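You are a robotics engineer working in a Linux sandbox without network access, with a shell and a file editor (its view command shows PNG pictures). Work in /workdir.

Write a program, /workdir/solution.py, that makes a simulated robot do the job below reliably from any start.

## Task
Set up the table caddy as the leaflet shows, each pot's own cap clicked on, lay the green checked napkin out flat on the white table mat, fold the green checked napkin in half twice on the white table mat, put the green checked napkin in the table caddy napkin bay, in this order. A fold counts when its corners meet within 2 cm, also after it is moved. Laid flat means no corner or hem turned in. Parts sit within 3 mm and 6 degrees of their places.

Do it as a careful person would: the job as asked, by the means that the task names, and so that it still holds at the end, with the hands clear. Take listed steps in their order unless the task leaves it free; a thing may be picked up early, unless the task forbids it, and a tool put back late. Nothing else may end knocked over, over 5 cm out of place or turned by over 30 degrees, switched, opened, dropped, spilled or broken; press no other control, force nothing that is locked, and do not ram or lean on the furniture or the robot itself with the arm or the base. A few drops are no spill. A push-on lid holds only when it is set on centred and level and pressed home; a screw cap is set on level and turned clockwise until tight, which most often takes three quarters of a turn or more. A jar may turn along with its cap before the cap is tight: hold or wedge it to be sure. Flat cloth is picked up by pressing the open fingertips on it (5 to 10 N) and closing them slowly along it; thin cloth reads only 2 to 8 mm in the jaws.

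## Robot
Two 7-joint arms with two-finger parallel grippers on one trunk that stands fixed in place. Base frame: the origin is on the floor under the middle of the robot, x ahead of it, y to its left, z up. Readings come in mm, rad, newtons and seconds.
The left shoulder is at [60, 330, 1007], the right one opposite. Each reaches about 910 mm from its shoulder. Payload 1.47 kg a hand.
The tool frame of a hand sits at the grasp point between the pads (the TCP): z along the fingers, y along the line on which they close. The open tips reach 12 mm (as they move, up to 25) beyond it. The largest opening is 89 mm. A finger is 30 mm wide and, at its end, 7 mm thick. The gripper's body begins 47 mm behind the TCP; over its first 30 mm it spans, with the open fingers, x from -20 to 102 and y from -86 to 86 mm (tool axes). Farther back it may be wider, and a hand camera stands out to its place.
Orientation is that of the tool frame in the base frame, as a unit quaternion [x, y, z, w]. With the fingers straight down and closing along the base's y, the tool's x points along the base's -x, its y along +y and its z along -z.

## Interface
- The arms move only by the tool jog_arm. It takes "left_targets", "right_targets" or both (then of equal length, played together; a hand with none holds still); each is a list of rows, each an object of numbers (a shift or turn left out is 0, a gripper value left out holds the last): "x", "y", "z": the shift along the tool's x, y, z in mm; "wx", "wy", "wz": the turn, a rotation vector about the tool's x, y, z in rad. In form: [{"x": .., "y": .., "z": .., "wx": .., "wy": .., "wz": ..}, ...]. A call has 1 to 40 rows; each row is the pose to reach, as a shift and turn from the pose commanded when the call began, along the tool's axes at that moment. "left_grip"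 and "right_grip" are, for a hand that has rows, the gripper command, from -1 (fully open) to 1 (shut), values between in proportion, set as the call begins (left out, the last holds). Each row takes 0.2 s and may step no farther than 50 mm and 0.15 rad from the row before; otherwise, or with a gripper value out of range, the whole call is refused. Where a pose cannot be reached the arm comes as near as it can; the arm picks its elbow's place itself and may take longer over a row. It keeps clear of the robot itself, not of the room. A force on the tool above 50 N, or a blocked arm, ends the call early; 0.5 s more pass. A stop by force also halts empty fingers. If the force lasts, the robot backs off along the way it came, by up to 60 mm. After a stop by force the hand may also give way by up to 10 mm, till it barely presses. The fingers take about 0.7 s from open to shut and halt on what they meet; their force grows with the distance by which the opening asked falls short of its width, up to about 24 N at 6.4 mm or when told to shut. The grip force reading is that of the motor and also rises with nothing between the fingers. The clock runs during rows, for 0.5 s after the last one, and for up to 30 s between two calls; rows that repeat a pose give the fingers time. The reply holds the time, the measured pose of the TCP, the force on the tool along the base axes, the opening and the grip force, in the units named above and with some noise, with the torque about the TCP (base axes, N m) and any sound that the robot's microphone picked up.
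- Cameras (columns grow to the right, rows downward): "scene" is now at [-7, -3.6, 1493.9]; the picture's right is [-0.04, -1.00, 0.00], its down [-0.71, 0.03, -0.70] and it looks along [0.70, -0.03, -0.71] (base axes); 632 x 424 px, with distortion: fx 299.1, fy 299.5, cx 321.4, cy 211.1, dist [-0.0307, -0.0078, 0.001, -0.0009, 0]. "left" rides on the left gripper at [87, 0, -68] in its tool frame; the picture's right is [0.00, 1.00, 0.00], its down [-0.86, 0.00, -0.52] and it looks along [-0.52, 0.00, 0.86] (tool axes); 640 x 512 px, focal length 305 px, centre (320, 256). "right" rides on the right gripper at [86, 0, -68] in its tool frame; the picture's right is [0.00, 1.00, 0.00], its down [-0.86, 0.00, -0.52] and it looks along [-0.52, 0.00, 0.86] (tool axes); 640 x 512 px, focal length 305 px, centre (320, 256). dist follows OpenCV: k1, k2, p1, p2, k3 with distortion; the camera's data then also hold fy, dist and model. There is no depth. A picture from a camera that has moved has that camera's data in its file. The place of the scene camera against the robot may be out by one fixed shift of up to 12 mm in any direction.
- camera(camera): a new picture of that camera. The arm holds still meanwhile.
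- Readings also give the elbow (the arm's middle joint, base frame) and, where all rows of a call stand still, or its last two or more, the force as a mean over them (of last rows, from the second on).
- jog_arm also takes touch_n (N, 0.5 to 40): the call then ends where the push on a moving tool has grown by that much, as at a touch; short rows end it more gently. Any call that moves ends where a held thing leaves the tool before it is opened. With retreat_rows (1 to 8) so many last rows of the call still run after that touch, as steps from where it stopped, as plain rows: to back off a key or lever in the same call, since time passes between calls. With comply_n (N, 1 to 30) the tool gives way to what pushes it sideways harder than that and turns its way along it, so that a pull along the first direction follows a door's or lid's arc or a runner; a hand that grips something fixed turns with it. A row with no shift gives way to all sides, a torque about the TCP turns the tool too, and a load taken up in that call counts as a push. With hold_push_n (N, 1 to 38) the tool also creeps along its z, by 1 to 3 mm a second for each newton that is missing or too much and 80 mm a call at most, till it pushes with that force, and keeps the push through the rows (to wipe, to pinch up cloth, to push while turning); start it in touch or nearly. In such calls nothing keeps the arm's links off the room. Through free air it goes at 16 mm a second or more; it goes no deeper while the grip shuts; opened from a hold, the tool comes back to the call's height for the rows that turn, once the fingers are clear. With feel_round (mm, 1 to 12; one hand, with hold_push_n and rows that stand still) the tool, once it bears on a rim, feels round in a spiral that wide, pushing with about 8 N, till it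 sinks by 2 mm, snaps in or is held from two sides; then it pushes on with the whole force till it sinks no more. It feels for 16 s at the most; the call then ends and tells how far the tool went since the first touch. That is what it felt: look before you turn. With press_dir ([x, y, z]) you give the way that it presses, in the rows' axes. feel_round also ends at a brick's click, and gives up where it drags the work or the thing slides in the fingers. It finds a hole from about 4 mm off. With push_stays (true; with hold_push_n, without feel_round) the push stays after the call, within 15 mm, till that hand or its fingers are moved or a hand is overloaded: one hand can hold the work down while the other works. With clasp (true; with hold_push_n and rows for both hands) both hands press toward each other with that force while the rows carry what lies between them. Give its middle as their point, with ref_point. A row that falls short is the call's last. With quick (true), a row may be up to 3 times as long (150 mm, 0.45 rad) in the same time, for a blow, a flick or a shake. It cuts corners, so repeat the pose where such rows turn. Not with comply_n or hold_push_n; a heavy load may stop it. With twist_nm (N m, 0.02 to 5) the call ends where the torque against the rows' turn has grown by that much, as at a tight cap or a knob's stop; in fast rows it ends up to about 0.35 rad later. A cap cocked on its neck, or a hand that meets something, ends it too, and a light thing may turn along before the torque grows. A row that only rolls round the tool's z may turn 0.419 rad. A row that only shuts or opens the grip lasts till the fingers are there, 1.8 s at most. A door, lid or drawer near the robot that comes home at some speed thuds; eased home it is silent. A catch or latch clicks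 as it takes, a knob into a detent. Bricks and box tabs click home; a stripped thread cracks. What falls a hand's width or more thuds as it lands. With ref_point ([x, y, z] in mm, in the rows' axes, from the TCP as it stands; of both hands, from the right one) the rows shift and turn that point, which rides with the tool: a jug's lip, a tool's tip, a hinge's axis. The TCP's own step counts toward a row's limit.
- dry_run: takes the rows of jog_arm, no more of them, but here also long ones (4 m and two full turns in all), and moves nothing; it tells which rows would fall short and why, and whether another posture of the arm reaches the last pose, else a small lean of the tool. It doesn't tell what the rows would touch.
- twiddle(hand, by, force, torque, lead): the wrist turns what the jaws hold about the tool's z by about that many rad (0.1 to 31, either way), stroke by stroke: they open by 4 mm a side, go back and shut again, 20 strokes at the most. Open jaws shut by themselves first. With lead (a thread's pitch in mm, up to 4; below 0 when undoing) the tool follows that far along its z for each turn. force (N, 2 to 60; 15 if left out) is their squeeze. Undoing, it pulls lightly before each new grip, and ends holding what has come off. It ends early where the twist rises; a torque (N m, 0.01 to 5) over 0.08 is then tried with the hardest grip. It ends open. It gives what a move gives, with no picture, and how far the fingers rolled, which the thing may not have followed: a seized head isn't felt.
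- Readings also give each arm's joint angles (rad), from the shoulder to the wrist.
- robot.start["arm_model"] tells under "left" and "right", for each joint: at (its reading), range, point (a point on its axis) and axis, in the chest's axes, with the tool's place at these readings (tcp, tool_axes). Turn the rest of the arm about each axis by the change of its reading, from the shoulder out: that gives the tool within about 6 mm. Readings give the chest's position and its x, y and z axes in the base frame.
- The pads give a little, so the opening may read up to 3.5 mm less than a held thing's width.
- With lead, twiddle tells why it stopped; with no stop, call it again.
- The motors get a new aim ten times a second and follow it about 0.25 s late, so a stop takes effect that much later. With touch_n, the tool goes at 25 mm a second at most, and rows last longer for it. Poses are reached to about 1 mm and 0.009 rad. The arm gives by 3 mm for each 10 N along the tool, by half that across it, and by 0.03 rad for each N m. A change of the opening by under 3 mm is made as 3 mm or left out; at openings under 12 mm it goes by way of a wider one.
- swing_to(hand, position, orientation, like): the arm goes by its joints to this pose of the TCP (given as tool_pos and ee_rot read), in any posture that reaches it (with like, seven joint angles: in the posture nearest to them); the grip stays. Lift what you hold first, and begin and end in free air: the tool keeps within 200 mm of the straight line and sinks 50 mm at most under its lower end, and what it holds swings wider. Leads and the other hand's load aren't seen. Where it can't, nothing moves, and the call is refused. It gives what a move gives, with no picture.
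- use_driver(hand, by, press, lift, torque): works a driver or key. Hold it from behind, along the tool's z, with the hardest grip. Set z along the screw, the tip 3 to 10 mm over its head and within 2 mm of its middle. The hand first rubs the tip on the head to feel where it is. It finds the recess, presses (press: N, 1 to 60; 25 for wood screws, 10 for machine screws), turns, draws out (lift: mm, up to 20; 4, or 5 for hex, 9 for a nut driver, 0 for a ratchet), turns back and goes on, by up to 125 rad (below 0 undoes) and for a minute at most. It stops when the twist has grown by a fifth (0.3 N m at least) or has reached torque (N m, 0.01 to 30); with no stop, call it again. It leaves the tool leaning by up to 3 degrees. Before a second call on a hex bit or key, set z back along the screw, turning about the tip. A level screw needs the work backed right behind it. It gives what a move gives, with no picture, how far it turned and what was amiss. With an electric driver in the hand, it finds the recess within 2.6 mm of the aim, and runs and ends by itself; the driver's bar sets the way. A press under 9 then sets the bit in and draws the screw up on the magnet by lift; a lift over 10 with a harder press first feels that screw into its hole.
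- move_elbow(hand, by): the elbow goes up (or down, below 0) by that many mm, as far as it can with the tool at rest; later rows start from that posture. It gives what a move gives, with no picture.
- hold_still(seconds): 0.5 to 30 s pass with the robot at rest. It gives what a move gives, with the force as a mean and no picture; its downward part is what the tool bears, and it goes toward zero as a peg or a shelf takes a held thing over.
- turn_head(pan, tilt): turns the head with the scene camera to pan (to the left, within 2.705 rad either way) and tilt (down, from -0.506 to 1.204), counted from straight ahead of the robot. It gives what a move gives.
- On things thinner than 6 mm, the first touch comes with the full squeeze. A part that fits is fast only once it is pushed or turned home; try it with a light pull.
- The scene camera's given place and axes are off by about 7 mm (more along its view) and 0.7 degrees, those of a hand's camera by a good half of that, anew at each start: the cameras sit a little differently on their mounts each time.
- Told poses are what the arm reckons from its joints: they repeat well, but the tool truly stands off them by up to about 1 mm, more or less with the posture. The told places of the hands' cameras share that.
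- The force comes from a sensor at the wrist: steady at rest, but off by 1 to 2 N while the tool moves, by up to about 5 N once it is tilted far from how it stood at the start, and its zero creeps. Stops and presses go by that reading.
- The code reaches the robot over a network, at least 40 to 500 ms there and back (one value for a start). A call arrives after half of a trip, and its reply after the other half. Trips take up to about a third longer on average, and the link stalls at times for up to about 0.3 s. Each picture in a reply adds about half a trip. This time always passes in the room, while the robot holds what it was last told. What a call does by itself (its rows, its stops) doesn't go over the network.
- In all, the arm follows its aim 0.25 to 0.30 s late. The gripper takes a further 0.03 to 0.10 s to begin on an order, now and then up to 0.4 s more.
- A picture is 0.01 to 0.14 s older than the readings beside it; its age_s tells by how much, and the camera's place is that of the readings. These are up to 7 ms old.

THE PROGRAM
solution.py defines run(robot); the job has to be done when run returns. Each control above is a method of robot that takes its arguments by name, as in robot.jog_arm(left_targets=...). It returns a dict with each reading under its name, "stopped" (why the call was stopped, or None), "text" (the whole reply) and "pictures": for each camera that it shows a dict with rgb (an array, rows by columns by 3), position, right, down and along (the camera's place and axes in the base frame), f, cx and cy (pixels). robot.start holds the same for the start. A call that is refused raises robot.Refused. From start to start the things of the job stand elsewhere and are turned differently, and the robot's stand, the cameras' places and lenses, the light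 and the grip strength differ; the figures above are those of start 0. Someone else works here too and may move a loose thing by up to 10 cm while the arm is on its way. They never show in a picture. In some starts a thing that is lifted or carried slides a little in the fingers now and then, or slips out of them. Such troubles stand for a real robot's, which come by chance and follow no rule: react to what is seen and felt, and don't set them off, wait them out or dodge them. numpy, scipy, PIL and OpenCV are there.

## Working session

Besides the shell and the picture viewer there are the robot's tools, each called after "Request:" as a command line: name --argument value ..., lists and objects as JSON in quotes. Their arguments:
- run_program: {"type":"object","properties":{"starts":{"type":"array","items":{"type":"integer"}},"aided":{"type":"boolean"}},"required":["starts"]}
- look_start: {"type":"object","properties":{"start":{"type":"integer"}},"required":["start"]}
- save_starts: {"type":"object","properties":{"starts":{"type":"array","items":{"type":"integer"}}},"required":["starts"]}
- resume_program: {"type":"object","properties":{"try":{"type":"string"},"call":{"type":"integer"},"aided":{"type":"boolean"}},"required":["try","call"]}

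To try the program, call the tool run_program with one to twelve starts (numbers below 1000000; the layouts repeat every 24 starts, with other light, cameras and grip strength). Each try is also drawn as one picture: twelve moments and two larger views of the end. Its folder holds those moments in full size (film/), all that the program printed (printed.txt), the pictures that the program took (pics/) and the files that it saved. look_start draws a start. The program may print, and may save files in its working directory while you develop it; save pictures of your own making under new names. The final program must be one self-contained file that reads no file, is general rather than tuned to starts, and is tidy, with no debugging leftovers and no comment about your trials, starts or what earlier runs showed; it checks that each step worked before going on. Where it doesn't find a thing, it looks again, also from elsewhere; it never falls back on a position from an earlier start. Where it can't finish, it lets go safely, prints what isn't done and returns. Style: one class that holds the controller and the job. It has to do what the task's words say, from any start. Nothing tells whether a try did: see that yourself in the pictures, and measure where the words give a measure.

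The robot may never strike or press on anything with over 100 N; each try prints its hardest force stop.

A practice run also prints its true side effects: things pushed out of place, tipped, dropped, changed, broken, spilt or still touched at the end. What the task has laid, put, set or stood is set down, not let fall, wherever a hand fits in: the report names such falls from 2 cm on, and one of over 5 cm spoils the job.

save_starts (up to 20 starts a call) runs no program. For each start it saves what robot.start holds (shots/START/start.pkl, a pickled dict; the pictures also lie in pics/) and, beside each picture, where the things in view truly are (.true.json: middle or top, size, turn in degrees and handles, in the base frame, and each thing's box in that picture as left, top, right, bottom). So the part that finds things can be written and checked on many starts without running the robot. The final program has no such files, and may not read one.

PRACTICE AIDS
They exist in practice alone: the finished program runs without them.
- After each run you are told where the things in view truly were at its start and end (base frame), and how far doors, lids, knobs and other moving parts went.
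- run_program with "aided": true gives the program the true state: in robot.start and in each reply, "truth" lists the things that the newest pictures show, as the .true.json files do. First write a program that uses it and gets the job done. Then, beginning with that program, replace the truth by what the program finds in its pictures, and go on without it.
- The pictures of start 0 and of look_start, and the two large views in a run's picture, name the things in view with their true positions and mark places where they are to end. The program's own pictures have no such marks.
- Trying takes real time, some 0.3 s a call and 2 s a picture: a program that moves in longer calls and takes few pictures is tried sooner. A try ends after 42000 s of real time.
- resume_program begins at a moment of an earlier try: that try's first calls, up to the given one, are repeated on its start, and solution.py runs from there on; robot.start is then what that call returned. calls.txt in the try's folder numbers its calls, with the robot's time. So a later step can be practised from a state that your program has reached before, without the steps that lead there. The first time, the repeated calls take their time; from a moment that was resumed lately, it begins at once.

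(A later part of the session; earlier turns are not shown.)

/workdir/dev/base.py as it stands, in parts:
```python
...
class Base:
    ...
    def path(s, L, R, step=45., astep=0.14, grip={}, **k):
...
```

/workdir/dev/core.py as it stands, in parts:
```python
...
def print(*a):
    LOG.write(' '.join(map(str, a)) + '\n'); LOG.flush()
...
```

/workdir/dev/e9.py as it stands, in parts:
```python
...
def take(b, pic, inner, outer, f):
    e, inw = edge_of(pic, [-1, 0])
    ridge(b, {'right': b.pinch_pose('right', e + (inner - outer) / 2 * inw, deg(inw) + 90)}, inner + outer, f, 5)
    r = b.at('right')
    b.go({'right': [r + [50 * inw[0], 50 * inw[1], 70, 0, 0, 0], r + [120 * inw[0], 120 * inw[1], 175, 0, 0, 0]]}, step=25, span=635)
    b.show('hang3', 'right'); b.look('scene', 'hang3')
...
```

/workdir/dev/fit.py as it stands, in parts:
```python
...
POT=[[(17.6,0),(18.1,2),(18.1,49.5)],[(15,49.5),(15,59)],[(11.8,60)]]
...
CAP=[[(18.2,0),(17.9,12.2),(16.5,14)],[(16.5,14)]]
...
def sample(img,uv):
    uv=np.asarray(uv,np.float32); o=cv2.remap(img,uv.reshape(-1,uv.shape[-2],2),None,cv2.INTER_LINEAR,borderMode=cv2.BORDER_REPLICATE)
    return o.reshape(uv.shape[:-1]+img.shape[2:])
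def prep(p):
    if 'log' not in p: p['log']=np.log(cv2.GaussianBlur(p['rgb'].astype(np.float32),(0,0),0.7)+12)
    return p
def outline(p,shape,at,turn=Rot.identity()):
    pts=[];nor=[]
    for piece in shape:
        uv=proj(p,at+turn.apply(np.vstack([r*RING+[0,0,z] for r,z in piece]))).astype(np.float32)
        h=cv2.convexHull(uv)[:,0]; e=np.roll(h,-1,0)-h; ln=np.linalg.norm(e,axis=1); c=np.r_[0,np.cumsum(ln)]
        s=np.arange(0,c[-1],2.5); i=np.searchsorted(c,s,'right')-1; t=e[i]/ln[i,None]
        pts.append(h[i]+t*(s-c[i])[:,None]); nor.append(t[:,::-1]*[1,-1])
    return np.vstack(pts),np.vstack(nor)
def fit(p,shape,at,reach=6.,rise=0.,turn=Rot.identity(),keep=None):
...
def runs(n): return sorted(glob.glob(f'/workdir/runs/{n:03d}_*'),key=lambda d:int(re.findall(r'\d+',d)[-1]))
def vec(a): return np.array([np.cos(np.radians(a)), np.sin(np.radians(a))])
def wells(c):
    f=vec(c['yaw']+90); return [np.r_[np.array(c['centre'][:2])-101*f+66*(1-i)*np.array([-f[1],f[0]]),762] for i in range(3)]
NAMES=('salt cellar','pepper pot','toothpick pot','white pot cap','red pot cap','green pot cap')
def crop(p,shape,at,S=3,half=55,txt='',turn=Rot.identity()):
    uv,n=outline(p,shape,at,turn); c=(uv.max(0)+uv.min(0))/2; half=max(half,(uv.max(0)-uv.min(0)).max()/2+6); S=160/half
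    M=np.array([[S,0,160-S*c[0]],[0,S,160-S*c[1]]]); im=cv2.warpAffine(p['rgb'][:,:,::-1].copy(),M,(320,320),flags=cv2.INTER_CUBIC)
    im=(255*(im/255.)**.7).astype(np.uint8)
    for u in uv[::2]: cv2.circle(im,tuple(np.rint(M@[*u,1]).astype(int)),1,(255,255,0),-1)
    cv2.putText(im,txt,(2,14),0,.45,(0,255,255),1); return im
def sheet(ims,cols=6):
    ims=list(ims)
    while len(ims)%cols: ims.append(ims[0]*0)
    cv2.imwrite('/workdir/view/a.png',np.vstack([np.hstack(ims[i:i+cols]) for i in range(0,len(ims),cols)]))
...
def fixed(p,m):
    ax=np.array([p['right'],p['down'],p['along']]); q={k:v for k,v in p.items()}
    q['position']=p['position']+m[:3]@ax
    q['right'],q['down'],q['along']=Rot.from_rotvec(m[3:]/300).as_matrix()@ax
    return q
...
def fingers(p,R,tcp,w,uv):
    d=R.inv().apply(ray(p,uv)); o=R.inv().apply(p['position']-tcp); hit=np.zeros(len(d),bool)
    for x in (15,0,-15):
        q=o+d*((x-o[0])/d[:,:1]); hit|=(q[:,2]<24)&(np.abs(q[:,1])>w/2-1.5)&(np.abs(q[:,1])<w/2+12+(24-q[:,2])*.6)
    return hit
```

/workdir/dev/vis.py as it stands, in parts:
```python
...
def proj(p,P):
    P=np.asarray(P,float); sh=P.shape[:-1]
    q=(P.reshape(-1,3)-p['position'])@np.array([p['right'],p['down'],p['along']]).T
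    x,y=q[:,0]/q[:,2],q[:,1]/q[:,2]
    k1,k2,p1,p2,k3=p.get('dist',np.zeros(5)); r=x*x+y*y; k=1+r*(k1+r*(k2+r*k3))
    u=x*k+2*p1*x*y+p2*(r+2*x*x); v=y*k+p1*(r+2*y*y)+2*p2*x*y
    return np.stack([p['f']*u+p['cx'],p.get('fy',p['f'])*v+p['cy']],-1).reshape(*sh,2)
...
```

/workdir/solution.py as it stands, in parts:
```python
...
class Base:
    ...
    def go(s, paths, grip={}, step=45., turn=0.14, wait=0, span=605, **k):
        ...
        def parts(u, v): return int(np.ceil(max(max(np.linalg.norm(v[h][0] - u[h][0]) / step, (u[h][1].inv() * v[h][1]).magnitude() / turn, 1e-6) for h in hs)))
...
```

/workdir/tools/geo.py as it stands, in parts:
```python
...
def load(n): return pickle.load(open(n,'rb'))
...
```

```bash
cd /workdir && cat >> dev/fit.py <<'E'
X0,X1,Y0,Y1,PX=490,960,-680,200,2.
GX,GY=np.meshgrid(np.arange(X0,X1,PX),np.arange(Y0,Y1,PX),indexing='ij')
def tint(p,c):
    r,g,b=np.moveaxis(p['log'],2,0)
    m={'red':(r-g-.45)/.15,'green':(g-r-.02)/.12,'white':np.minimum((b-np.median(b)-.35)/.2,(b-r+.5)/.15)}[c]
    return np.clip(m,0,1).astype(np.float32)
def plan(p,img,z):
    uv=proj(p,np.stack([GX,GY,GX*0+z],-1)); ok=(uv>0).all(-1)&(uv<p['rgb'].shape[1::-1]).all(-1)
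    return sample(img,uv),ok
def ringmean(m,r0,r1):
    n=int(r1/PX)+1; d=np.hypot(*np.mgrid[-n:n+1,-n:n+1])*PX; k=((d>=r0)&(d<=r1)).astype(np.float32)
    return cv2.filter2D(m,-1,k/k.sum())
def response(p,colour,z):
    if colour is None:
        m,ok=plan(p,p['log'][...,1],z); return np.clip((ringmean(m,20,25)-ringmean(m,10,17))*2,0,1)*ok
    m,ok=plan(p,tint(p,colour),z); return (ringmean(m,12,15)-.7*ringmean(m,19,24))*ok
def peaks(S,n,low):
    S=S.copy(); out=[]
    while len(out)<n and S.max()>low:
        i=np.unravel_index(S.argmax(),S.shape); out.append(np.array([GX[i],GY[i]])); S[np.hypot(GX-GX[i],GY-GY[i])<12]=0
    return out
def find_part(p,shape,colour,keep=None):
    h=shape[-1][0][1]
    return sorted((fit(p,shape,[*c,748],6,keep=keep) for c in peaks(response(p,colour,748+h),4,.2)),key=lambda f:-f[1])
def find_row(p,slots):
    R=[response(p,c,z) for c,z in slots]; best=(0,)
    for a in range(-60,61,2):
        s=vec(a+90)*66/PX
        S=sum(cv2.warpAffine(r,np.array([[1,0,k*s[1]],[0,1,k*s[0]]]),r.shape[::-1]) for r,k in zip(R,(-1,0,1)))/3
        i=np.unravel_index(S.argmax(),S.shape)
        if S[i]>best[0]: best=(S[i],np.array([GX[i],GY[i]]),a)
    return best
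E
cat > /tmp/u.py <<'E'
import sys; sys.path.insert(0,'/workdir/dev')
from fit import *
import time
np.set_printoptions(precision=0,suppress=True,linewidth=200)
for d in runs(15):
  for v in ('C','B','end'):
    D=load(glob.glob(d+f'/p*_{v}.pkl')[0]); p=prep(D['pic']); T={t['name']:t for t in D['truth']}; out=[]; t0=time.time()
    R=Rot.from_quat(D['read']['right_ee_rot']); keep=lambda uv:~fingers(p,R,np.array(D['read']['right_tool_pos']),D['read']['right_grip_width'],uv)
    s,c,a=find_row(p,[(None,762)]*3 if v!='end' else [(c,811) for c in ('white','red','green')]); w=wells(T['wooden table caddy'])[1]
    out.append(f"row {s:.2f} e{np.linalg.norm(c-w[:2]):.0f} a{a-90-T['wooden table caddy']['yaw']:.0f}")
    for i,n in enumerate(NAMES if v!='end' else ()):
        F=find_part(p,POT if i<3 else CAP,('white','red','green')[i%3],keep)
        ok=[n in T and np.linalg.norm(a[:2]-T[n]['centre'][:2])<9 for a,s in F]
        out.append(f"{max([s for (a,s),o in zip(F,ok) if o],default=0):.2f}/{max([s for (a,s),o in zip(F,ok) if not o],default=0):.2f}")
    print(d.split('start')[-1].ljust(2),v,' | '.join(out),f'{time.time()-t0:.1f}s')
E
python3 /tmp/u.py
```

```text
0  C row 1.00 e3 a-2 | 0.38/0.36 | 0.49/0.32 | 0.49/0.34 | 0.60/0.52 | 0.54/0.35 | 0.45/0.31 0.3s
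0  B row 0.66 e72 a-32 | 0.40/0.37 | 0.48/0.33 | 0.46/0.24 | 0.62/0.41 | 0.50/0.44 | 0.46/0.45 0.3s
0  end row 0.56 e3 a4 0.1s
1  C row 1.00 e5 a0 | 0.44/0.34 | 0.47/0.32 | 0.49/0.34 | 0.56/0.51 | 0.53/0.35 | 0.43/0.32 0.3s
1  B row 0.73 e8 a2 | 0.38/0.51 | 0.47/0.33 | 0.51/0.26 | 0.60/0.39 | 0.49/0.46 | 0.44/0.50 0.3s
1  end row 0.86 e2 a1 0.1s
2  C row 1.00 e1 a-2 | 0.45/0.35 | 0.42/0.33 | 0.00/0.23 | 0.54/0.51 | 0.49/0.31 | 0.37/0.28 0.3s
2  B row 0.91 e62 a6 | 0.38/0.53 | 0.44/0.32 | 0.53/0.26 | 0.62/0.40 | 0.50/0.45 | 0.41/0.34 0.3s
2  end row 0.71 e6 a0 0.1s
3  C row 1.00 e2 a-4 | 0.37/0.30 | 0.42/0.32 | 0.41/0.29 | 0.56/0.47 | 0.48/0.31 | 0.40/0.27 0.3s
3  B row 0.82 e69 a6 | 0.31/0.38 | 0.41/0.31 | 0.41/0.24 | 0.61/0.36 | 0.45/0.41 | 0.45/0.33 0.3s
3  end row 0.67 e5 a0 0.1s
4  C row 1.00 e4 a-1 | 0.41/0.42 | 0.48/0.32 | 0.48/0.26 | 0.58/0.51 | 0.55/0.34 | 0.45/0.30 0.3s
4  B row 0.68 e79 a21 | 0.41/0.40 | 0.48/0.34 | 0.45/0.23 | 0.62/0.41 | 0.51/0.47 | 0.44/0.49 0.3s
4  end row 0.31 e112 a33 0.1s
7  C row 0.98 e2 a1 | 0.44/0.36 | 0.41/0.32 | 0.40/0.33 | 0.57/0.54 | 0.00/0.48 | 0.00/0.40 0.3s
7  B row 0.91 e45 a-41 | 0.34/0.33 | 0.38/0.31 | 0.41/0.25 | 0.61/0.46 | 0.50/0.45 | 0.39/0.37 0.3s
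7  end row 0.61 e11 a1 0.1s
9  C row 1.00 e4 a1 | 0.40/0.39 | 0.46/0.32 | 0.42/0.27 | 0.53/0.49 | 0.50/0.33 | 0.39/0.28 0.3s
9  B row 0.74 e106 a-9 | 0.35/0.37 | 0.45/0.31 | 0.42/0.24 | 0.59/0.38 | 0.47/0.43 | 0.45/0.42 0.3s
9  end row 0.60 e4 a-1 0.1s
16 C row 0.99 e1 a0 | 0.43/0.33 | 0.45/0.28 | 0.26/0.24 | 0.52/0.49 | 0.50/0.32 | 0.38/0.25 0.3s
16 B row 0.73 e115 a44 | 0.38/0.37 | 0.43/0.31 | 0.42/0.33 | 0.58/0.40 | 0.45/0.46 | 0.36/0.34 0.3s
16 end row 0.76 e5 a1 0.1s
```

```bash
cd /workdir && cat >> dev/fit.py <<'E'
from scipy.ndimage import gaussian_filter1d
def spin(p,top,order):
    a=np.radians(np.arange(360.)); r=np.linspace(-1,1,5)[:,None]+(7.3 if order>1 else 9)
    l=sample(p['log'].mean(2),proj(p,top+np.stack([r*np.cos(a),r*np.sin(a),0*r*a],-1))).mean(0).reshape(order,-1).mean(0)
    return np.argmin(gaussian_filter1d(l,6,mode='wrap')-gaussian_filter1d(l,25,mode='wrap'))
E
cat > /tmp/u.py <<'E'
import sys; sys.path.insert(0,'/workdir/dev')
from fit import *
np.set_printoptions(precision=1,suppress=True,linewidth=200)
M=pickle.load(open('/tmp/M.pkl','rb'))
for d in runs(15):
    o=[];h=[]
    for i in range(6):
        for kind in ('pick','place','set'):
            if kind!='place' and i<3: continue
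            D=load(glob.glob(d+f'/p*_{kind}{i}.pkl')[0]); p=fixed(prep(D['pic']),M[d]); T={t['name']:t for t in D['truth']}
            if NAMES[i] not in T: continue
            t=T[NAMES[i]]; R=Rot.from_quat(D['read']['right_ee_rot']); keep=lambda uv:~fingers(p,R,np.array(D['read']['right_tool_pos']),D['read']['right_grip_width'],uv)
            at=np.array(t['centre'])-[0,0,30 if i<3 else 7]
            a,s=fit(p,POT if i<3 else CAP,at,4,rise=6 if kind=='place' else 0,keep=keep)
            if kind=='place': h.append(str(R.inv().apply(a-at)).replace(' ',',').replace(',,',','))
            if i>=3:
                n=1 if i==5 else 8; e=(spin(p,a+[0,0,14],n)-t['yaw']+180/n)%(360/n)-180/n; o.append(f'{e:3.0f}')
        if i>=3: o.append('|')
    print(d.split('start')[-1].ljust(2),*o,*h)
E
python3 /tmp/u.py
```

```text
0    0   0   0 |   0   0   0 |  -2   0  -1 | [-0.5,0.3,0.6] [-1.7,0.8,0.9] [-1.7,1.1,-0.3] [-1.3,0.7,0.1] [-1.8,0.3,1.2] [-2.4,0.2,2.2]
1    0   0   0 |   0  -1   1 |   1   1   0 | [,0.6,-0.7,0.4] [0.5,0.2,0.7] [0.3,0.3,0.7] [-0.7,-0.4,1.6] [-1.4,-0.5,2.6] [-0.3,-0.1,1.7]
2    0   0   0 |   0   1   0 |   0   0   3 | [-0.4,-0.2,0.4] [-0.2,-0.1,0.7] [-0.9,-0.1,1.1] [-1.,,0.2,1.9] [-2.,,0.2,1.7] [-2.5,-0.3,3.1]
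3    0   0   0 |   0   0   0 |   0   0   2 | [,0.3,0.5,-0.7] [-1.,,0.3,0.4] [-1.2,-0.2,0.4] [-0.6,0.8,0.5] [-2.,,0.6,1.5] [-2.1,0.3,2.8]
4    0   0  -1 |   0   0   0 |  -2   2  83 | [,0.4,0.6,-0.4] [-0.4,0.6,-0.5] [-0.3,-4.,-0.9] [-0.2,0.7,-0.1] [-2.6,0.9,1.9] [-2.3,0.7,1.9]
7    0   0   0 |  -1  10  15 |   0   0   0 | [,6.4,1.8,-4.3] [-0.8,0.8,0.4] [-0.9,1.3,0.7] [-1.1,1.,,0.9] [0.,0.,0.] [-2.1,0.7,1.9]
9    0   0   0 |   0   0   0 |   0   0  -1 | [-0.9,-0.7,-0.2] [-1.8,-0.9,0.6] [-2.1,-0.2,1.,] [-2.,-0.2,0.5] [-3.4,-0.2,2.6] [-3.6,-0.8,2.,]
16   0  -1   0 |   0   0   0 |  -1   3   0 | [,0.8,-0.4,-0.3] [-0.6,-0.5,1.4] [,0.7,-0.9,0.4] [-0.9,-0.9,1.2] [-2.,-0.4,2.,] [-2.,-0.8,3.1]
```

```bash
cd /workdir && cat > /tmp/u.py <<'E'
import sys; sys.path.insert(0,'/workdir/dev')
from fit import *
np.set_printoptions(precision=1,suppress=True,linewidth=200)
M=pickle.load(open('/tmp/M.pkl','rb'))
def score(p,shape,at,keep):
    uv,n=outline(p,shape,at); m=keep(uv); uv,n=uv[m],n[m]; E=np.linalg.norm(sample(p['log'],(uv+.9*n)[None])-sample(p['log'],(uv-.9*n)[None]),axis=2); return (E/(E+.3)).mean()
def data(ids):
    out=[]
    for d in runs(15):
        for i in ids:
            D=load(glob.glob(d+f'/p*_place{i}.pkl')[0]); t=[t for t in D['truth'] if t['name']==NAMES[i]][0]
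            if D['read']['right_grip_width']<30: continue
            p=fixed(prep(D['pic']),M[d]); R=Rot.from_quat(D['read']['right_ee_rot'])
            keep=lambda uv,p=p,R=R,D=D:~fingers(p,R,np.array(D['read']['right_tool_pos']),D['read']['right_grip_width'],uv)
            out.append([p,np.array(t['centre'])-[0,0,30 if i<3 else 7],keep,R,np.array(t['centre'])-[0,0,30 if i<3 else 7]])
    return out
ims=[]
for ids,make,v in (((0,1,2),lambda v:[[(v[0],0),(v[1],v[2]),(v[1],v[3])],[(v[4],v[3]),(v[4],v[5]),(v[6],60)],[(v[7],60)]],[17.6,18,2,49.5,15,59,14,11.8]),((3,4,5),lambda v:[[(v[0],0),(v[1],v[2]),(v[3],14)],[(v[3],14)]],[18,17.8,12.2,16.2])):
    X=data(ids); v=np.array(v,float)
    for it in range(3):
        for x in X: x[1]=fit(x[0],make(v),x[1],2.5,keep=x[2])[0]
        for j in range(len(v)):
            c=[v+np.eye(len(v))[j]*s for s in (-1,-.6,-.3,-.1,0,.1,.3,.6,1)]; S=[np.mean([score(p,make(u),a,k) for p,a,k,_,_ in X]) for u in c]; v=c[np.argmax(S)]
        print(v.round(1),max(S))
    E=np.array([R.inv().apply(fit(p,make(v),t,4,rise=6,keep=k)[0]-t) for p,a,k,R,t in X]); print(np.median(E,0),E.std(0),abs(E).max(0))
    ims+=[crop(x[0],make(v),x[1]) for x in X[12:18]]
sheet(ims)
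E
python3 /tmp/u.py
```

```text
[17.5 17.9  1.4 49.8 15.  58.4 13.4 11.9] 0.47519067
[17.5 17.8  0.8 49.8 15.  58.5 13.5 11.9] 0.47968766
[17.4 17.8  0.9 49.8 15.  58.4 13.6 11.9] 0.47990057
[-0.   0.1  0.1] [1.6 0.7 1.1] [7.  1.6 4.6]
[18.  17.5 12.2 15.9] 0.60981756
[18.  17.5 12.2 16. ] 0.6115748
[18.  17.5 12.1 16. ] 0.6116943
[-0.2  0.1  0.2] [0.9 0.5 0.8] [2.1 1.  1.4]
```

View /workdir/view/a.png

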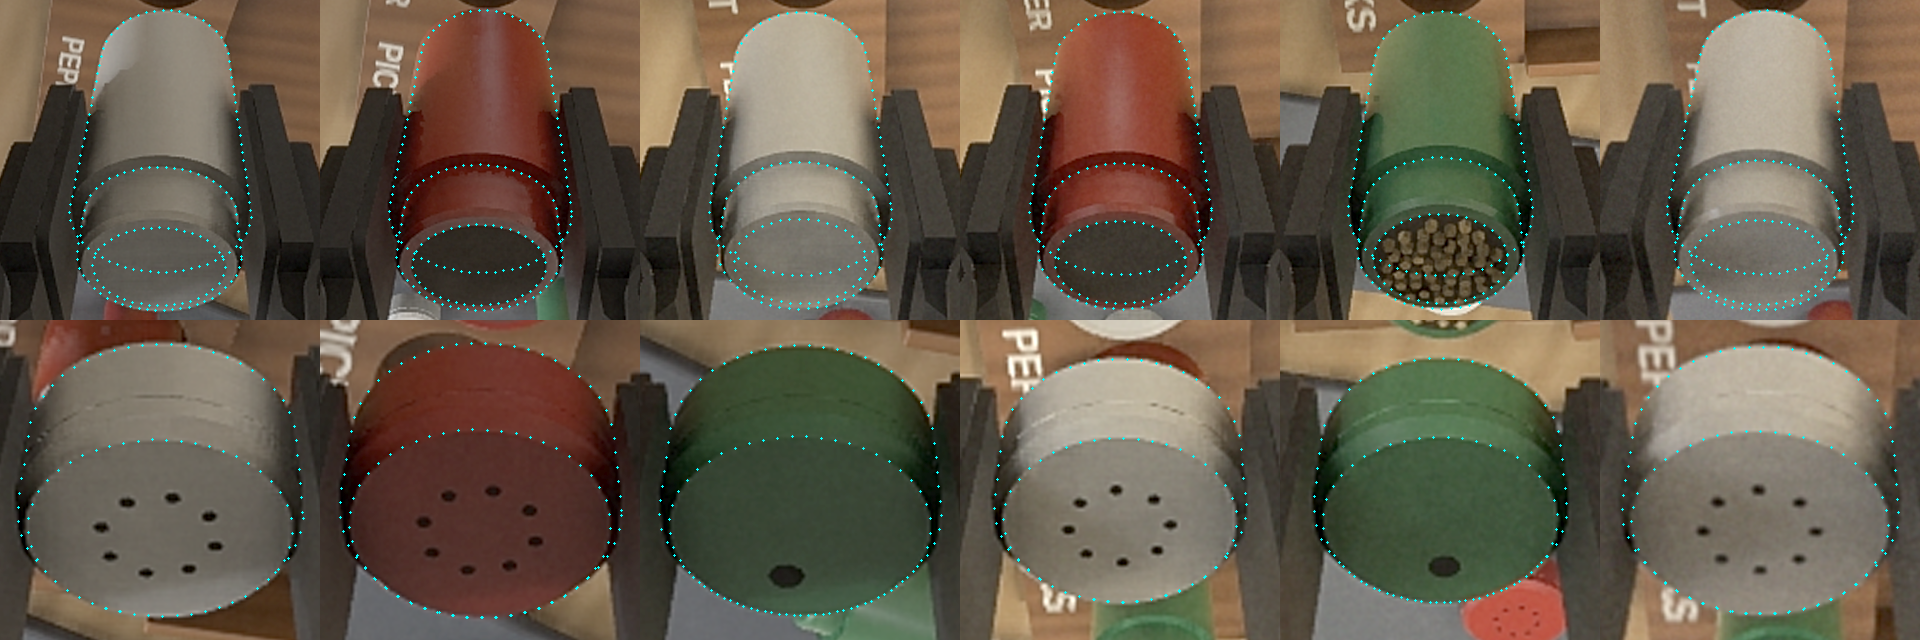

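```bash
cd /workdir && mkdir -p src && cat > src/a_head.py <<'E'
"""Set up the table caddy, then spread the napkin, fold it twice and lay it in the caddy's bay.

Lengths are in mm and angles in degrees, in the robot's base frame. A hand's pose is
[x, y, z, yaw, lean x, lean y]: the place of its closed fingertips, the heading of its camera
side, and the way and angle that the fingers point off straight down.
"""
import cv2
import numpy as np
from scipy.ndimage import gaussian_filter1d
from scipy.optimize import least_squares
from scipy.spatial.transform import Rotation

LEFT, RIGHT = 'left', 'right'
HANDS = (LEFT, RIGHT)
SHOULDER = {LEFT: np.array([60., 330., 1007.]), RIGHT: np.array([60., -330., 1007.])}
UPPER_ARM, FOREARM, WRIST_OFFSET, WRIST_TO_TIP = 297.7, 351.2, 76., 271.
TIP = 24.                        # from the TCP to the closed fingertips
CAMERA = np.array([86., 0., -68. - TIP])
WIDE = 89.
UP = np.array([0., 0., 1.])

# Heights of the table, the parts board, the caddy's floor, its wells' rim and a fitted cap's foot.
TABLE, BOARD, FLOOR, RIM, CAP_SEAT = 740., 748., 746., 762., 797.
WELL_PITCH = 66.
COLOURS = ('white', 'red', 'green')          # salt, pepper, picks: the leaflet's order, left to right
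CAP_HOLES = {'white': (8, 7.3), 'red': (8, 7.3), 'green': (1, 9.)}   # count, distance from the middle

# Round things as convex pieces, each a list of rings (radius, height).
NECK = [[(15, 49.8), (15, 58.4), (13.6, 60)], [(11.9, 60)]]
SHAPES = {
    'pot': [[(17.4, 0), (17.9, 1), (17.9, 49.8)]] + NECK,
    'sunk pot': [[(17.9, RIM - FLOOR), (17.9, 49.8)]] + NECK,
    'cap': [[(18, 0), (17.6, 12.1), (16.1, 14)], [(16.1, 14)]],
    'well': [[(18.6, 0)]],
}
CIRCLE = np.array([[np.cos(a), np.sin(a), 0] for a in np.linspace(0, 2 * np.pi, 48, endpoint=False)])

# The table as a grid of places to search.
CELL = 2.
GRID = np.stack(np.meshgrid(np.arange(440, 1020, CELL), np.arange(-680, 560, CELL), indexing='ij'), -1)


def unit(v):
    return np.asarray(v, float) / max(np.linalg.norm(v), 1e-9)


def gap(a, b):
    """Distance between two places, seen from above."""
    return float(np.hypot(a[0] - b[0], a[1] - b[1]))


def heading(v):
    return float(np.degrees(np.arctan2(v[1], v[0])))


def toward(angle):
    return np.array([np.cos(np.radians(angle)), np.sin(np.radians(angle))])


def wrap(angle, period=360):
    return (angle + period / 2) % period - period / 2


def pose(xy, z, yaw, lean=(0, 0)):
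    return np.array([xy[0], xy[1], z, yaw, lean[0], lean[1]], float)


def moved(q, shift):
    return q + np.r_[shift, np.zeros(len(q) - len(shift))]


def raised(q, dz):
    return moved(q, dz * UP)


def attitude(q):
    """The tool frame's orientation at a pose."""
    return (Rotation.from_rotvec([q[5], -q[4], 0], degrees=True)
            * Rotation.from_euler('xz', [180, q[3]], degrees=True))


class CaddyJob:
    """Drives both arms through the job. A step that goes wrong raises RuntimeError and is tried again."""

    def __init__(self, robot):
        self.robot = robot
        self.state = dict(robot.start)
        self.heard_snap = False
        self.mount = np.zeros(6)         # how the right camera sits off its told place
        self.views_taken = 0
        self.caddy = None                # (middle well, heading from the wells into the bay)
        self.slots = ['well'] * 3        # what tops each well: 'well', 'sunk pot' or 'cap'
        self.parts = {}                  # (kind, colour): foot of a part that is still loose
        self.board_yaw = 0.
        self.carried = None              # (foot in the tool frame, where it was taken from)
E
cat > src/b_arms.py <<'E'

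    # ------------------------------------------------------------------ arms

    def call(self, name, **args):
        try:
            reply = getattr(self.robot, name)(**args)
        except self.robot.Refused as refusal:
            raise RuntimeError(f'{name} was refused: {refusal}') from refusal
        self.state.update(reply)
        self.heard_snap |= any('heard' in line and ('snap' in line or 'click' in line)
                               for line in reply['text'].splitlines())
        return reply

    def frame(self, hand):
        return np.array(self.state[hand + '_tool_pos'], float), Rotation.from_quat(self.state[hand + '_ee_rot'])

    def width(self, hand):
        return self.state[hand + '_grip_width']

    def at(self, hand):
        """The hand's measured pose."""
        tcp, turn = self.frame(hand)
        fingers = turn.apply(UP)
        lean = unit(fingers[:2]) * np.degrees(np.arccos(np.clip(-fingers[2], -1, 1)))
        upright = Rotation.from_rotvec([lean[1], -lean[0], 0], degrees=True).inv() * turn
        tip = tcp + TIP * fingers
        outward = heading(tip - SHOULDER[hand])
        return pose(tip, tip[2], outward + wrap(heading(upright.apply([1, 0, 0])) - outward), lean)

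    @staticmethod
    def posture(hand, q):
        """How far the wrist is from the shoulder at a pose, and how far the upper arm tips forward."""
        fingers = attitude(q).apply(UP)
        wrist = q[:3] - WRIST_TO_TIP * fingers - SHOULDER[hand]
        wrist -= WRIST_OFFSET * unit(wrist - fingers * (wrist @ fingers))
        span = np.linalg.norm(wrist)
        bend = (UPPER_ARM ** 2 + span ** 2 - FOREARM ** 2) / (2 * UPPER_ARM * span)
        return span, np.degrees(np.arccos(wrist[2] / span) - np.arccos(np.clip(bend, -1, 1)))

    def within_reach(self, hand, q, span):
        """The pose, leant outward till the arm reaches it or inward till the elbow stays in front."""
        if span is None:
            return q
        q = q.copy()
        offset = q[:3] - SHOULDER[hand]
        outward = unit(offset[:2])
        most = 74 + heading([np.linalg.norm(offset[:2]), offset[2]])
        while self.posture(hand, q)[0] > span and q[4:] @ outward < most:
            q[4:] += 0.5 * outward
        while self.posture(hand, q)[1] < 26.2 and self.posture(hand, q)[0] < span - 3 and q[4:] @ outward > -40:
            q[4:] -= 0.5 * outward
        return q

    def rows_along(self, paths, step, span):
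        """Tool frames, a row apart, along each hand's list of poses; span None keeps their leans."""
        def frames(poses):
            return {h: (q[:3] - TIP * attitude(q).apply(UP), attitude(q)) for h, q in poses.items()}

        def pieces(a, b, length, angle):
            return int(np.ceil(max(max(np.linalg.norm(b[h][0] - a[h][0]) / length,
                                       (a[h][1].inv() * b[h][1]).magnitude() / angle, 1e-6) for h in a)))

        here = {h: self.at(h) for h in paths}
        knots = [{h: self.frame(h) for h in paths}]
        for leg in zip(*paths.values()):
            there = {h: self.within_reach(h, q, span) for h, q in zip(paths, leg)}
            count = max(pieces(frames(here), frames(there), step, 0.14),
                        *(int(abs(there[h][3] - here[h][3]) / 8) + 1 for h in paths))
            knots += [frames({h: self.within_reach(h, here[h] + (there[h] - here[h]) * i / count, span and span + 15)
                              for h in paths}) for i in range(1, count)] + [frames(there)]
            here = there
        rows = []
        for a, b in zip(knots, knots[1:]):
            count = pieces(a, b, min(49, 1.3 * step), 0.147)
            rows += [{h: (a[h][0] + (b[h][0] - a[h][0]) * i / count,
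                          a[h][1] * Rotation.from_rotvec((a[h][1].inv() * b[h][1]).as_rotvec() * i / count))
                      for h in paths} for i in range(1, count + 1)]
        return rows

    def jog(self, rows, grip, **options):
        """Play rows of tool frames in one call; grip is the opening that all its hands take."""
        for hand in rows[0]:
            tcp, turn = self.frame(hand)
            steps = [np.r_[turn.inv().apply(row[hand][0] - tcp), (turn.inv() * row[hand][1]).as_rotvec()] for row in rows]
            options[hand + '_targets'] = [dict(zip(('x', 'y', 'z', 'wx', 'wy', 'wz'), s.tolist())) for s in steps]
            if grip is not None:
                options[hand + '_grip'] = 1 - 2 * grip / WIDE
        return self.call('jog_arm', **options)['stopped']

    def move(self, paths, grip=None, step=48, span=605, wait=0):
        """Take the hands through their poses in free air, after so many rows of waiting for the grip."""
        rows = [{h: self.frame(h) for h in paths}] * wait + self.rows_along(paths, step, span)
        while rows:
            stopped = self.jog(rows[:40], grip)
            if stopped:
                raise RuntimeError(f'a move was stopped: {stopped}')
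            rows = rows[39:] if len(rows) > 40 else []

    def shift(self, shifts, rows=1, grip=None, **options):
        """Shift the hands in straight lines; returns why the call ended early, if it did."""
        start = {h: self.frame(h) for h in shifts}
        return self.jog([{h: (start[h][0] + np.asarray(shifts[h], float) * i / rows, start[h][1]) for h in shifts}
                         for i in range(1, rows + 1)], grip, **options)

    def grip(self, hand, opening):
        self.shift({hand: 0 * UP}, grip=opening)

    def rise(self, hands, z, grip=None):
        """Take the hands straight up to at least this height."""
        for _ in range(3):
            lacking = {h: max(z - self.at(h)[2], 0) * UP for h in hands}
            most = max(shift[2] for shift in lacking.values())
            if most < 5 or not self.shift(lacking, int(most / 40) + 1, grip):
                return

    def press_down(self, hand):
        """Straight down, in the hand's tool axes."""
        return self.frame(hand)[1].inv().apply(-UP).tolist()

    def swing(self, hand, q):
        """Go to a pose by the joints, ending with the elbow up and in front."""
        q = self.within_reach(hand, q, 605)
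        outward, side = heading(q[:3] - SHOULDER[hand]), -1 if hand == LEFT else 1
        like = [side * np.radians(outward), 0.4, 0, 1.4, 0, 1.0, -side * np.radians(wrap(q[3] - outward))]
        try:
            self.call('swing_to', hand=hand, position=(q[:3] - TIP * attitude(q).apply(UP)).tolist(),
                      orientation=attitude(q).as_quat().tolist(), like=like)
        except RuntimeError:
            self.move({hand: [q]})
E
cat > src/c_sight.py <<'E'

    # ------------------------------------------------------------------ sight

    def look(self):
        """A picture from the right hand's camera, with the log of its colours and the hand's state."""
        told = self.call('camera', camera=RIGHT)['pictures'][RIGHT]
        return self.remounted({
            'told': np.array([told[k] for k in ('position', 'right', 'down', 'along')], float),
            'lens': np.array([[told['f'], 0, told['cx']], [0, told.get('fy', told['f']), told['cy']], [0, 0, 1]]),
            'dist': np.array(told.get('dist', np.zeros(5)), float),
            'log': np.log(cv2.GaussianBlur(told['rgb'].astype(np.float32), (0, 0), 0.7) + 12),
            'hand': self.frame(RIGHT), 'opening': self.width(RIGHT)}, self.mount)

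    @staticmethod
    def remounted(pic, mount):
        """The picture with its camera's place corrected by a shift and a turn (as a shift at 300 mm)."""
        axes = pic['told'][1:]
        return {**pic, 'eye': pic['told'][0] + mount[:3] @ axes,
                'axes': Rotation.from_rotvec(mount[3:] / 300).as_matrix() @ axes}

    @staticmethod
    def view_from(eye, yaw, lean=31):
        """The pose that puts the camera at a place; with the full lean it looks straight down."""
        q = pose(eye, eye[2], yaw, lean * toward(yaw))
        return moved(q, -attitude(q).apply(CAMERA))

    @staticmethod
    def project(pic, points):
        seen = (points - pic['eye']) @ pic['axes'].T
        x, y = (np.clip(seen[..., i] / np.maximum(seen[..., 2], 1), -2, 2) for i in (0, 1))
        k1, k2, p1, p2, k3 = pic['dist']
        r = x * x + y * y
        k = 1 + r * (k1 + r * (k2 + r * k3))
        bent = np.stack([x * k + 2 * p1 * x * y + p2 * (r + 2 * x * x), y * k + p1 * (r + 2 * y * y) + 2 * p2 * x * y], -1)
        return bent * pic['lens'].diagonal()[:2] + pic['lens'][:2, 2]

    @staticmethod
    def rays(pic, pixels):
        flat = cv2.undistortPoints(np.asarray(pixels, float)[:, None], pic['lens'], pic['dist'])[:, 0]
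        return flat @ pic['axes'][:2] + pic['axes'][2]

    @staticmethod
    def sample(image, pixels):
        pixels = np.asarray(pixels, np.float32)
        values = cv2.remap(image, pixels.reshape(-1, pixels.shape[-2], 2), None, cv2.INTER_LINEAR,
                           borderMode=cv2.BORDER_REPLICATE)
        return values.reshape(pixels.shape[:-1] + image.shape[2:])

    def in_view(self, pic, points):
        """Which points lie in the picture and are not behind the hand's own fingers."""
        pixels = self.project(pic, points)
        rows, columns = pic['log'].shape[:2]
        clear = (pixels > 2).all(-1) & (pixels < [columns - 3, 0.91 * rows]).all(-1)
        tcp, turn = pic['hand']
        eye, way = (pic['eye'] - tcp) @ turn.as_matrix(), (points - pic['eye']) @ turn.as_matrix()
        for face in (17, 6, -6, -17):
            _, across, along = np.moveaxis(eye + way * (face - eye[0]) / np.minimum(way[..., :1], -1e-3), -1, 0)
            beside = np.abs(across) - pic['opening'] / 2
            clear &= ~((along < TIP) & (beside > -1.5) & (beside < 12 + 0.8 * (TIP - along)))
        return clear

    def plan_view(self, pic, image, z):
        """The image laid on the table grid at a height, and which of the grid the picture shows."""
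        points = np.dstack([GRID, np.full(GRID.shape[:2], z)])
        return self.sample(image, self.project(pic, points)), self.in_view(pic, points)

    @staticmethod
    def tint(pic, colour):
        """How much each pixel has a part's colour, from 0 to 1."""
        red, green, blue = np.moveaxis(pic['log'], 2, 0)
        if colour == 'white':
            share = np.minimum((blue - np.median(blue) - 0.35) / 0.2, (blue - red + 0.5) / 0.15)
        else:
            share = (red - green - 0.45) / 0.15 if colour == 'red' else (green - red - 0.02) / 0.12
        return np.clip(share, 0, 1).astype(np.float32)

    @staticmethod
    def ring_mean(plan, inner, outer):
        size = int(outer / CELL) + 1
        radius = np.hypot(*np.mgrid[-size:size + 1, -size:size + 1]) * CELL
        kernel = ((radius >= inner) & (radius <= outer)).astype(np.float32)
        return cv2.filter2D(plan.astype(np.float32), -1, kernel / kernel.sum())

    def top_map(self, pics, kind, colour, foot):
        """For each place, how well such a thing's top fits there in all pictures that show the place."""
        z, maps = foot + SHAPES[kind][-1][0][1], []
        for pic in pics:
            if kind == 'well':
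                plan, shown = self.plan_view(pic, pic['log'][..., 1], z)
                fits = np.minimum(2 * (self.ring_mean(plan, 20, 25) - self.ring_mean(plan, 10, 17)), 1)
            else:
                plan, shown = self.plan_view(pic, self.tint(pic, colour), z)
                fits = self.ring_mean(plan, 10, 15) - 0.6 * self.ring_mean(plan, 19, 24)
            maps.append(np.where(self.ring_mean(shown, 0, 20) > 0.9, fits, 9))
        views = np.sum(np.array(maps) < 9, axis=0)
        weight = np.select([views == 0, views < min(2, len(pics))], [0, 0.3 if kind == 'pot' else 0.8], 1)
        return (np.maximum(np.min(maps, axis=0), 0) * weight).astype(np.float32)

    def outline(self, pic, kind, foot, turn):
        """Pixels along a round thing's visible edges, and their outward normals."""
        pixels, normals = np.zeros((0, 2)), np.zeros((0, 2))
        for piece in SHAPES[kind]:
            rings = foot + turn.apply(np.vstack([radius * CIRCLE + z * UP for radius, z in piece]))
            hull = cv2.convexHull(self.project(pic, rings).astype(np.float32))[:, 0]
            sides = np.roll(hull, -1, axis=0) - hull
            ends = np.r_[0, np.cumsum(np.linalg.norm(sides, axis=1))]
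            walked = np.arange(0, ends[-1], 2.5)
            side = np.searchsorted(ends, walked, 'right') - 1
            along = sides[side] / np.diff(ends)[side, None]
            edge, outward = hull[side] + along * (walked - ends[side])[:, None], along[:, ::-1] * [1, -1]
            bare = (pixels @ outward.T - (edge * outward).sum(1) > -1).any(1)
            pixels, normals = np.vstack([pixels[bare], edge]), np.vstack([normals[bare], outward])
        return pixels, normals

    def fit(self, pic, kind, foot, reach, rise=0., turn=Rotation.identity()):
        """Move a thing's outline onto the picture's edges. Returns its foot and the edges' support."""
        guess = foot = np.array(foot, float)
        for scale in (1, 0.4, 0.12):
            pixels, normals = self.outline(pic, kind, foot, turn)
            sight = foot + turn.apply(0.7 * SHAPES[kind][0][-1][1] * UP) - pic['eye']
            depth = sight @ pic['axes'][2]
            points = pic['eye'] + self.rays(pic, pixels) * depth
            shown = self.in_view(pic, points)
            if shown.mean() < 0.5:
                return foot, 0.
            pixels, normals, points = pixels[shown], normals[shown], points[shown]
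            slopes = np.array([((self.project(pic, points + axis) - pixels) * normals).sum(1) for axis in np.eye(3)])
            steps = np.linspace(-scale, scale, 15)
            shifts = np.stack(np.meshgrid(steps * reach, steps * reach, steps * rise if rise else 0), -1).reshape(-1, 3)
            shifts[:, :2] += shifts[:, 2:] * sight[:2] / sight[2]
            offsets = shifts @ slopes
            line = np.arange(offsets.min() - 1, offsets.max() + 1, 0.25)
            half = max(0.7, reach * scale * pic['lens'][0, 0] / depth / 7)
            outer, inner = (self.sample(pic['log'], pixels[:, None] + (line + d)[:, None] * normals[:, None])
                            for d in (half, -half))
            contrast = np.linalg.norm(outer - inner, axis=2)
            edges = contrast / (contrast + 0.3)
            support = edges[np.arange(len(pixels)), np.rint((offsets - line[0]) * 4).astype(int)].mean(1)
            best = np.argmax(support - 0.005 * np.linalg.norm(foot + shifts - guess, axis=1))
            foot = foot + shifts[best]
        return foot, support[best]

    def confirm(self, pic, kind, colour, foot, reach=7., rise=0.):
        """The thing's exact foot if the picture shows it near there, else None."""
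        foot, support = self.fit(pic, kind, foot, reach, rise)
        top = foot + SHAPES[kind][-1][0][1] * UP

        def ring(image, radius):
            return self.sample(image, self.project(pic, top + radius * CIRCLE)).mean()

        if kind == 'well':
            likely = ring(pic['log'][..., 1], 22) - ring(pic['log'][..., 1], 15) > 0.2
        else:
            likely = ring(self.tint(pic, colour), 13.3) > 0.3
        return foot if likely and support > 0.27 else None

    def hole_heading(self, pic, colour, foot):
        """The direction from a cap's middle to its hole, or to one of its ring of holes."""
        count, distance = CAP_HOLES[colour]
        ring = np.c_[toward(np.arange(360.)).T, np.zeros(360)]
        points = foot + 14 * UP + (distance + np.linspace(-1, 1, 5))[:, None, None] * ring
        shade = self.sample(pic['log'].mean(2), self.project(pic, points)).mean(0).reshape(count, -1).mean(0)
        return float(np.argmin(gaussian_filter1d(shade, 6, mode='wrap') - gaussian_filter1d(shade, 25, mode='wrap')))
E
cat > src/d_caddy.py <<'E'

    # ------------------------------------------------------------------ finding the caddy and its parts

    def slot(self, index, kind=None):
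        """The foot of what tops a well, or of such a thing once it is there."""
        middle, inward = self.caddy
        z = {'well': RIM, 'sunk pot': FLOOR, 'cap': CAP_SEAT}[kind or self.slots[index]]
        return np.r_[middle + (1 - index) * WELL_PITCH * toward(inward + 90), z]

    def find_caddy(self, pics):
        """Search for the row of wells, with what stands in them. Returns whether it was found."""
        feet = {'well': RIM, 'sunk pot': FLOOR, 'cap': CAP_SEAT}
        maps = [self.top_map(pics, kind, colour, feet[kind]) for kind, colour in zip(self.slots, COLOURS)]
        best = (0.3, None)
        for inward in range(-60, 61, 2):
            dx, dy = toward(inward + 90) * WELL_PITCH / CELL
            row = np.prod([cv2.warpAffine(m, np.array([[1, 0, k * dy], [0, 1, k * dx]]), m.shape[::-1])
                           for m, k in zip(maps, (-1, 0, 1))], axis=0) ** (1 / 3)
            if row.max() > best[0]:
                best = (row.max(), (GRID.reshape(-1, 2)[row.argmax()], inward))
        if best[1] is None:
            return False
        self.caddy = best[1]
        return any(self.track_caddy(pic, 2) for pic in pics)

    def track_caddy(self, pic, least):
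        """Correct the caddy's place if the picture shows at least so many wells' tops near it."""
        found = {i: self.confirm(pic, self.slots[i], COLOURS[i], self.slot(i)) for i in range(3)}
        found = {i: foot[:2] for i, foot in found.items() if foot is not None}
        if len(found) < least:
            return False
        inward = heading(found[min(found)] - found[max(found)]) - 90 if len(found) > 1 else self.caddy[1]
        self.caddy = (np.mean([xy - (1 - i) * WELL_PITCH * toward(inward + 90) for i, xy in found.items()], axis=0), inward)
        return True

    def find_parts(self, pics):
        """Search for the pots and caps that are still loose."""
        self.parts = {}
        for index, colour in enumerate(COLOURS):
            pot = self.slot(index)
            for kind in {'well': ('pot', 'cap'), 'sunk pot': ('cap',), 'cap': ()}[self.slots[index]]:
                tops = self.top_map(pics, kind, colour, BOARD)
                if kind == 'cap':
                    tops[np.linalg.norm(GRID - pot[:2], axis=2) < 35] = 0
                if tops.max() > 0.3:
                    self.parts[kind, colour] = pot = np.r_[GRID.reshape(-1, 2)[tops.argmax()], BOARD]

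    def calibrate(self, pics):
        """Work out how the camera sits on the hand from how the wells and parts agree between pictures."""
        things = [('well', None, self.slot(i)) for i in range(3)] + [(*key, foot) for key, foot in self.parts.items()]
        feet = np.array([foot for _, _, foot in things])
        tops = np.array([SHAPES[kind][0][-1][1] * UP for kind, _, _ in things])
        for reach in (10, 4):
            sightings = []
            for pic in (self.remounted(p, self.mount) for p in pics):
                found = {i: self.confirm(pic, kind, colour, feet[i], reach) for i, (kind, colour, _) in enumerate(things)
                         if self.in_view(pic, feet[i] + tops[i] + 20 * CIRCLE).all()}
                sightings += [(pic, i, self.project(pic, foot + tops[i])) for i, foot in found.items() if foot is not None]

            def misfit(v):
                points = np.c_[v[6:].reshape(-1, 2), feet[:, 2]] + tops
                return np.concatenate([v[:6] / 15] + [self.project(self.remounted(pic, v[:6]), points[i]) - pixel
                                                      for pic, i, pixel in sightings])

            solution = least_squares(misfit, np.r_[self.mount, feet[:, :2].ravel()], loss='soft_l1', f_scale=0.5).x
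            self.mount, feet[:, :2] = solution[:6], solution[6:].reshape(-1, 2)

    def survey(self, need=None):
        """Look at the caddy and the loose parts from three sides, and from elsewhere while one is missing."""
        self.rise([RIGHT], 880)
        for aside in ((0, 0), (-30, -90), (0, 130), (-40, 330)):
            pics = []
            for eye, yaw, lean in (((660, -320, 1060), -70, 31), ((590, -370, 1060), 0, 31), ((680, -290, 1050), 90, 25)):
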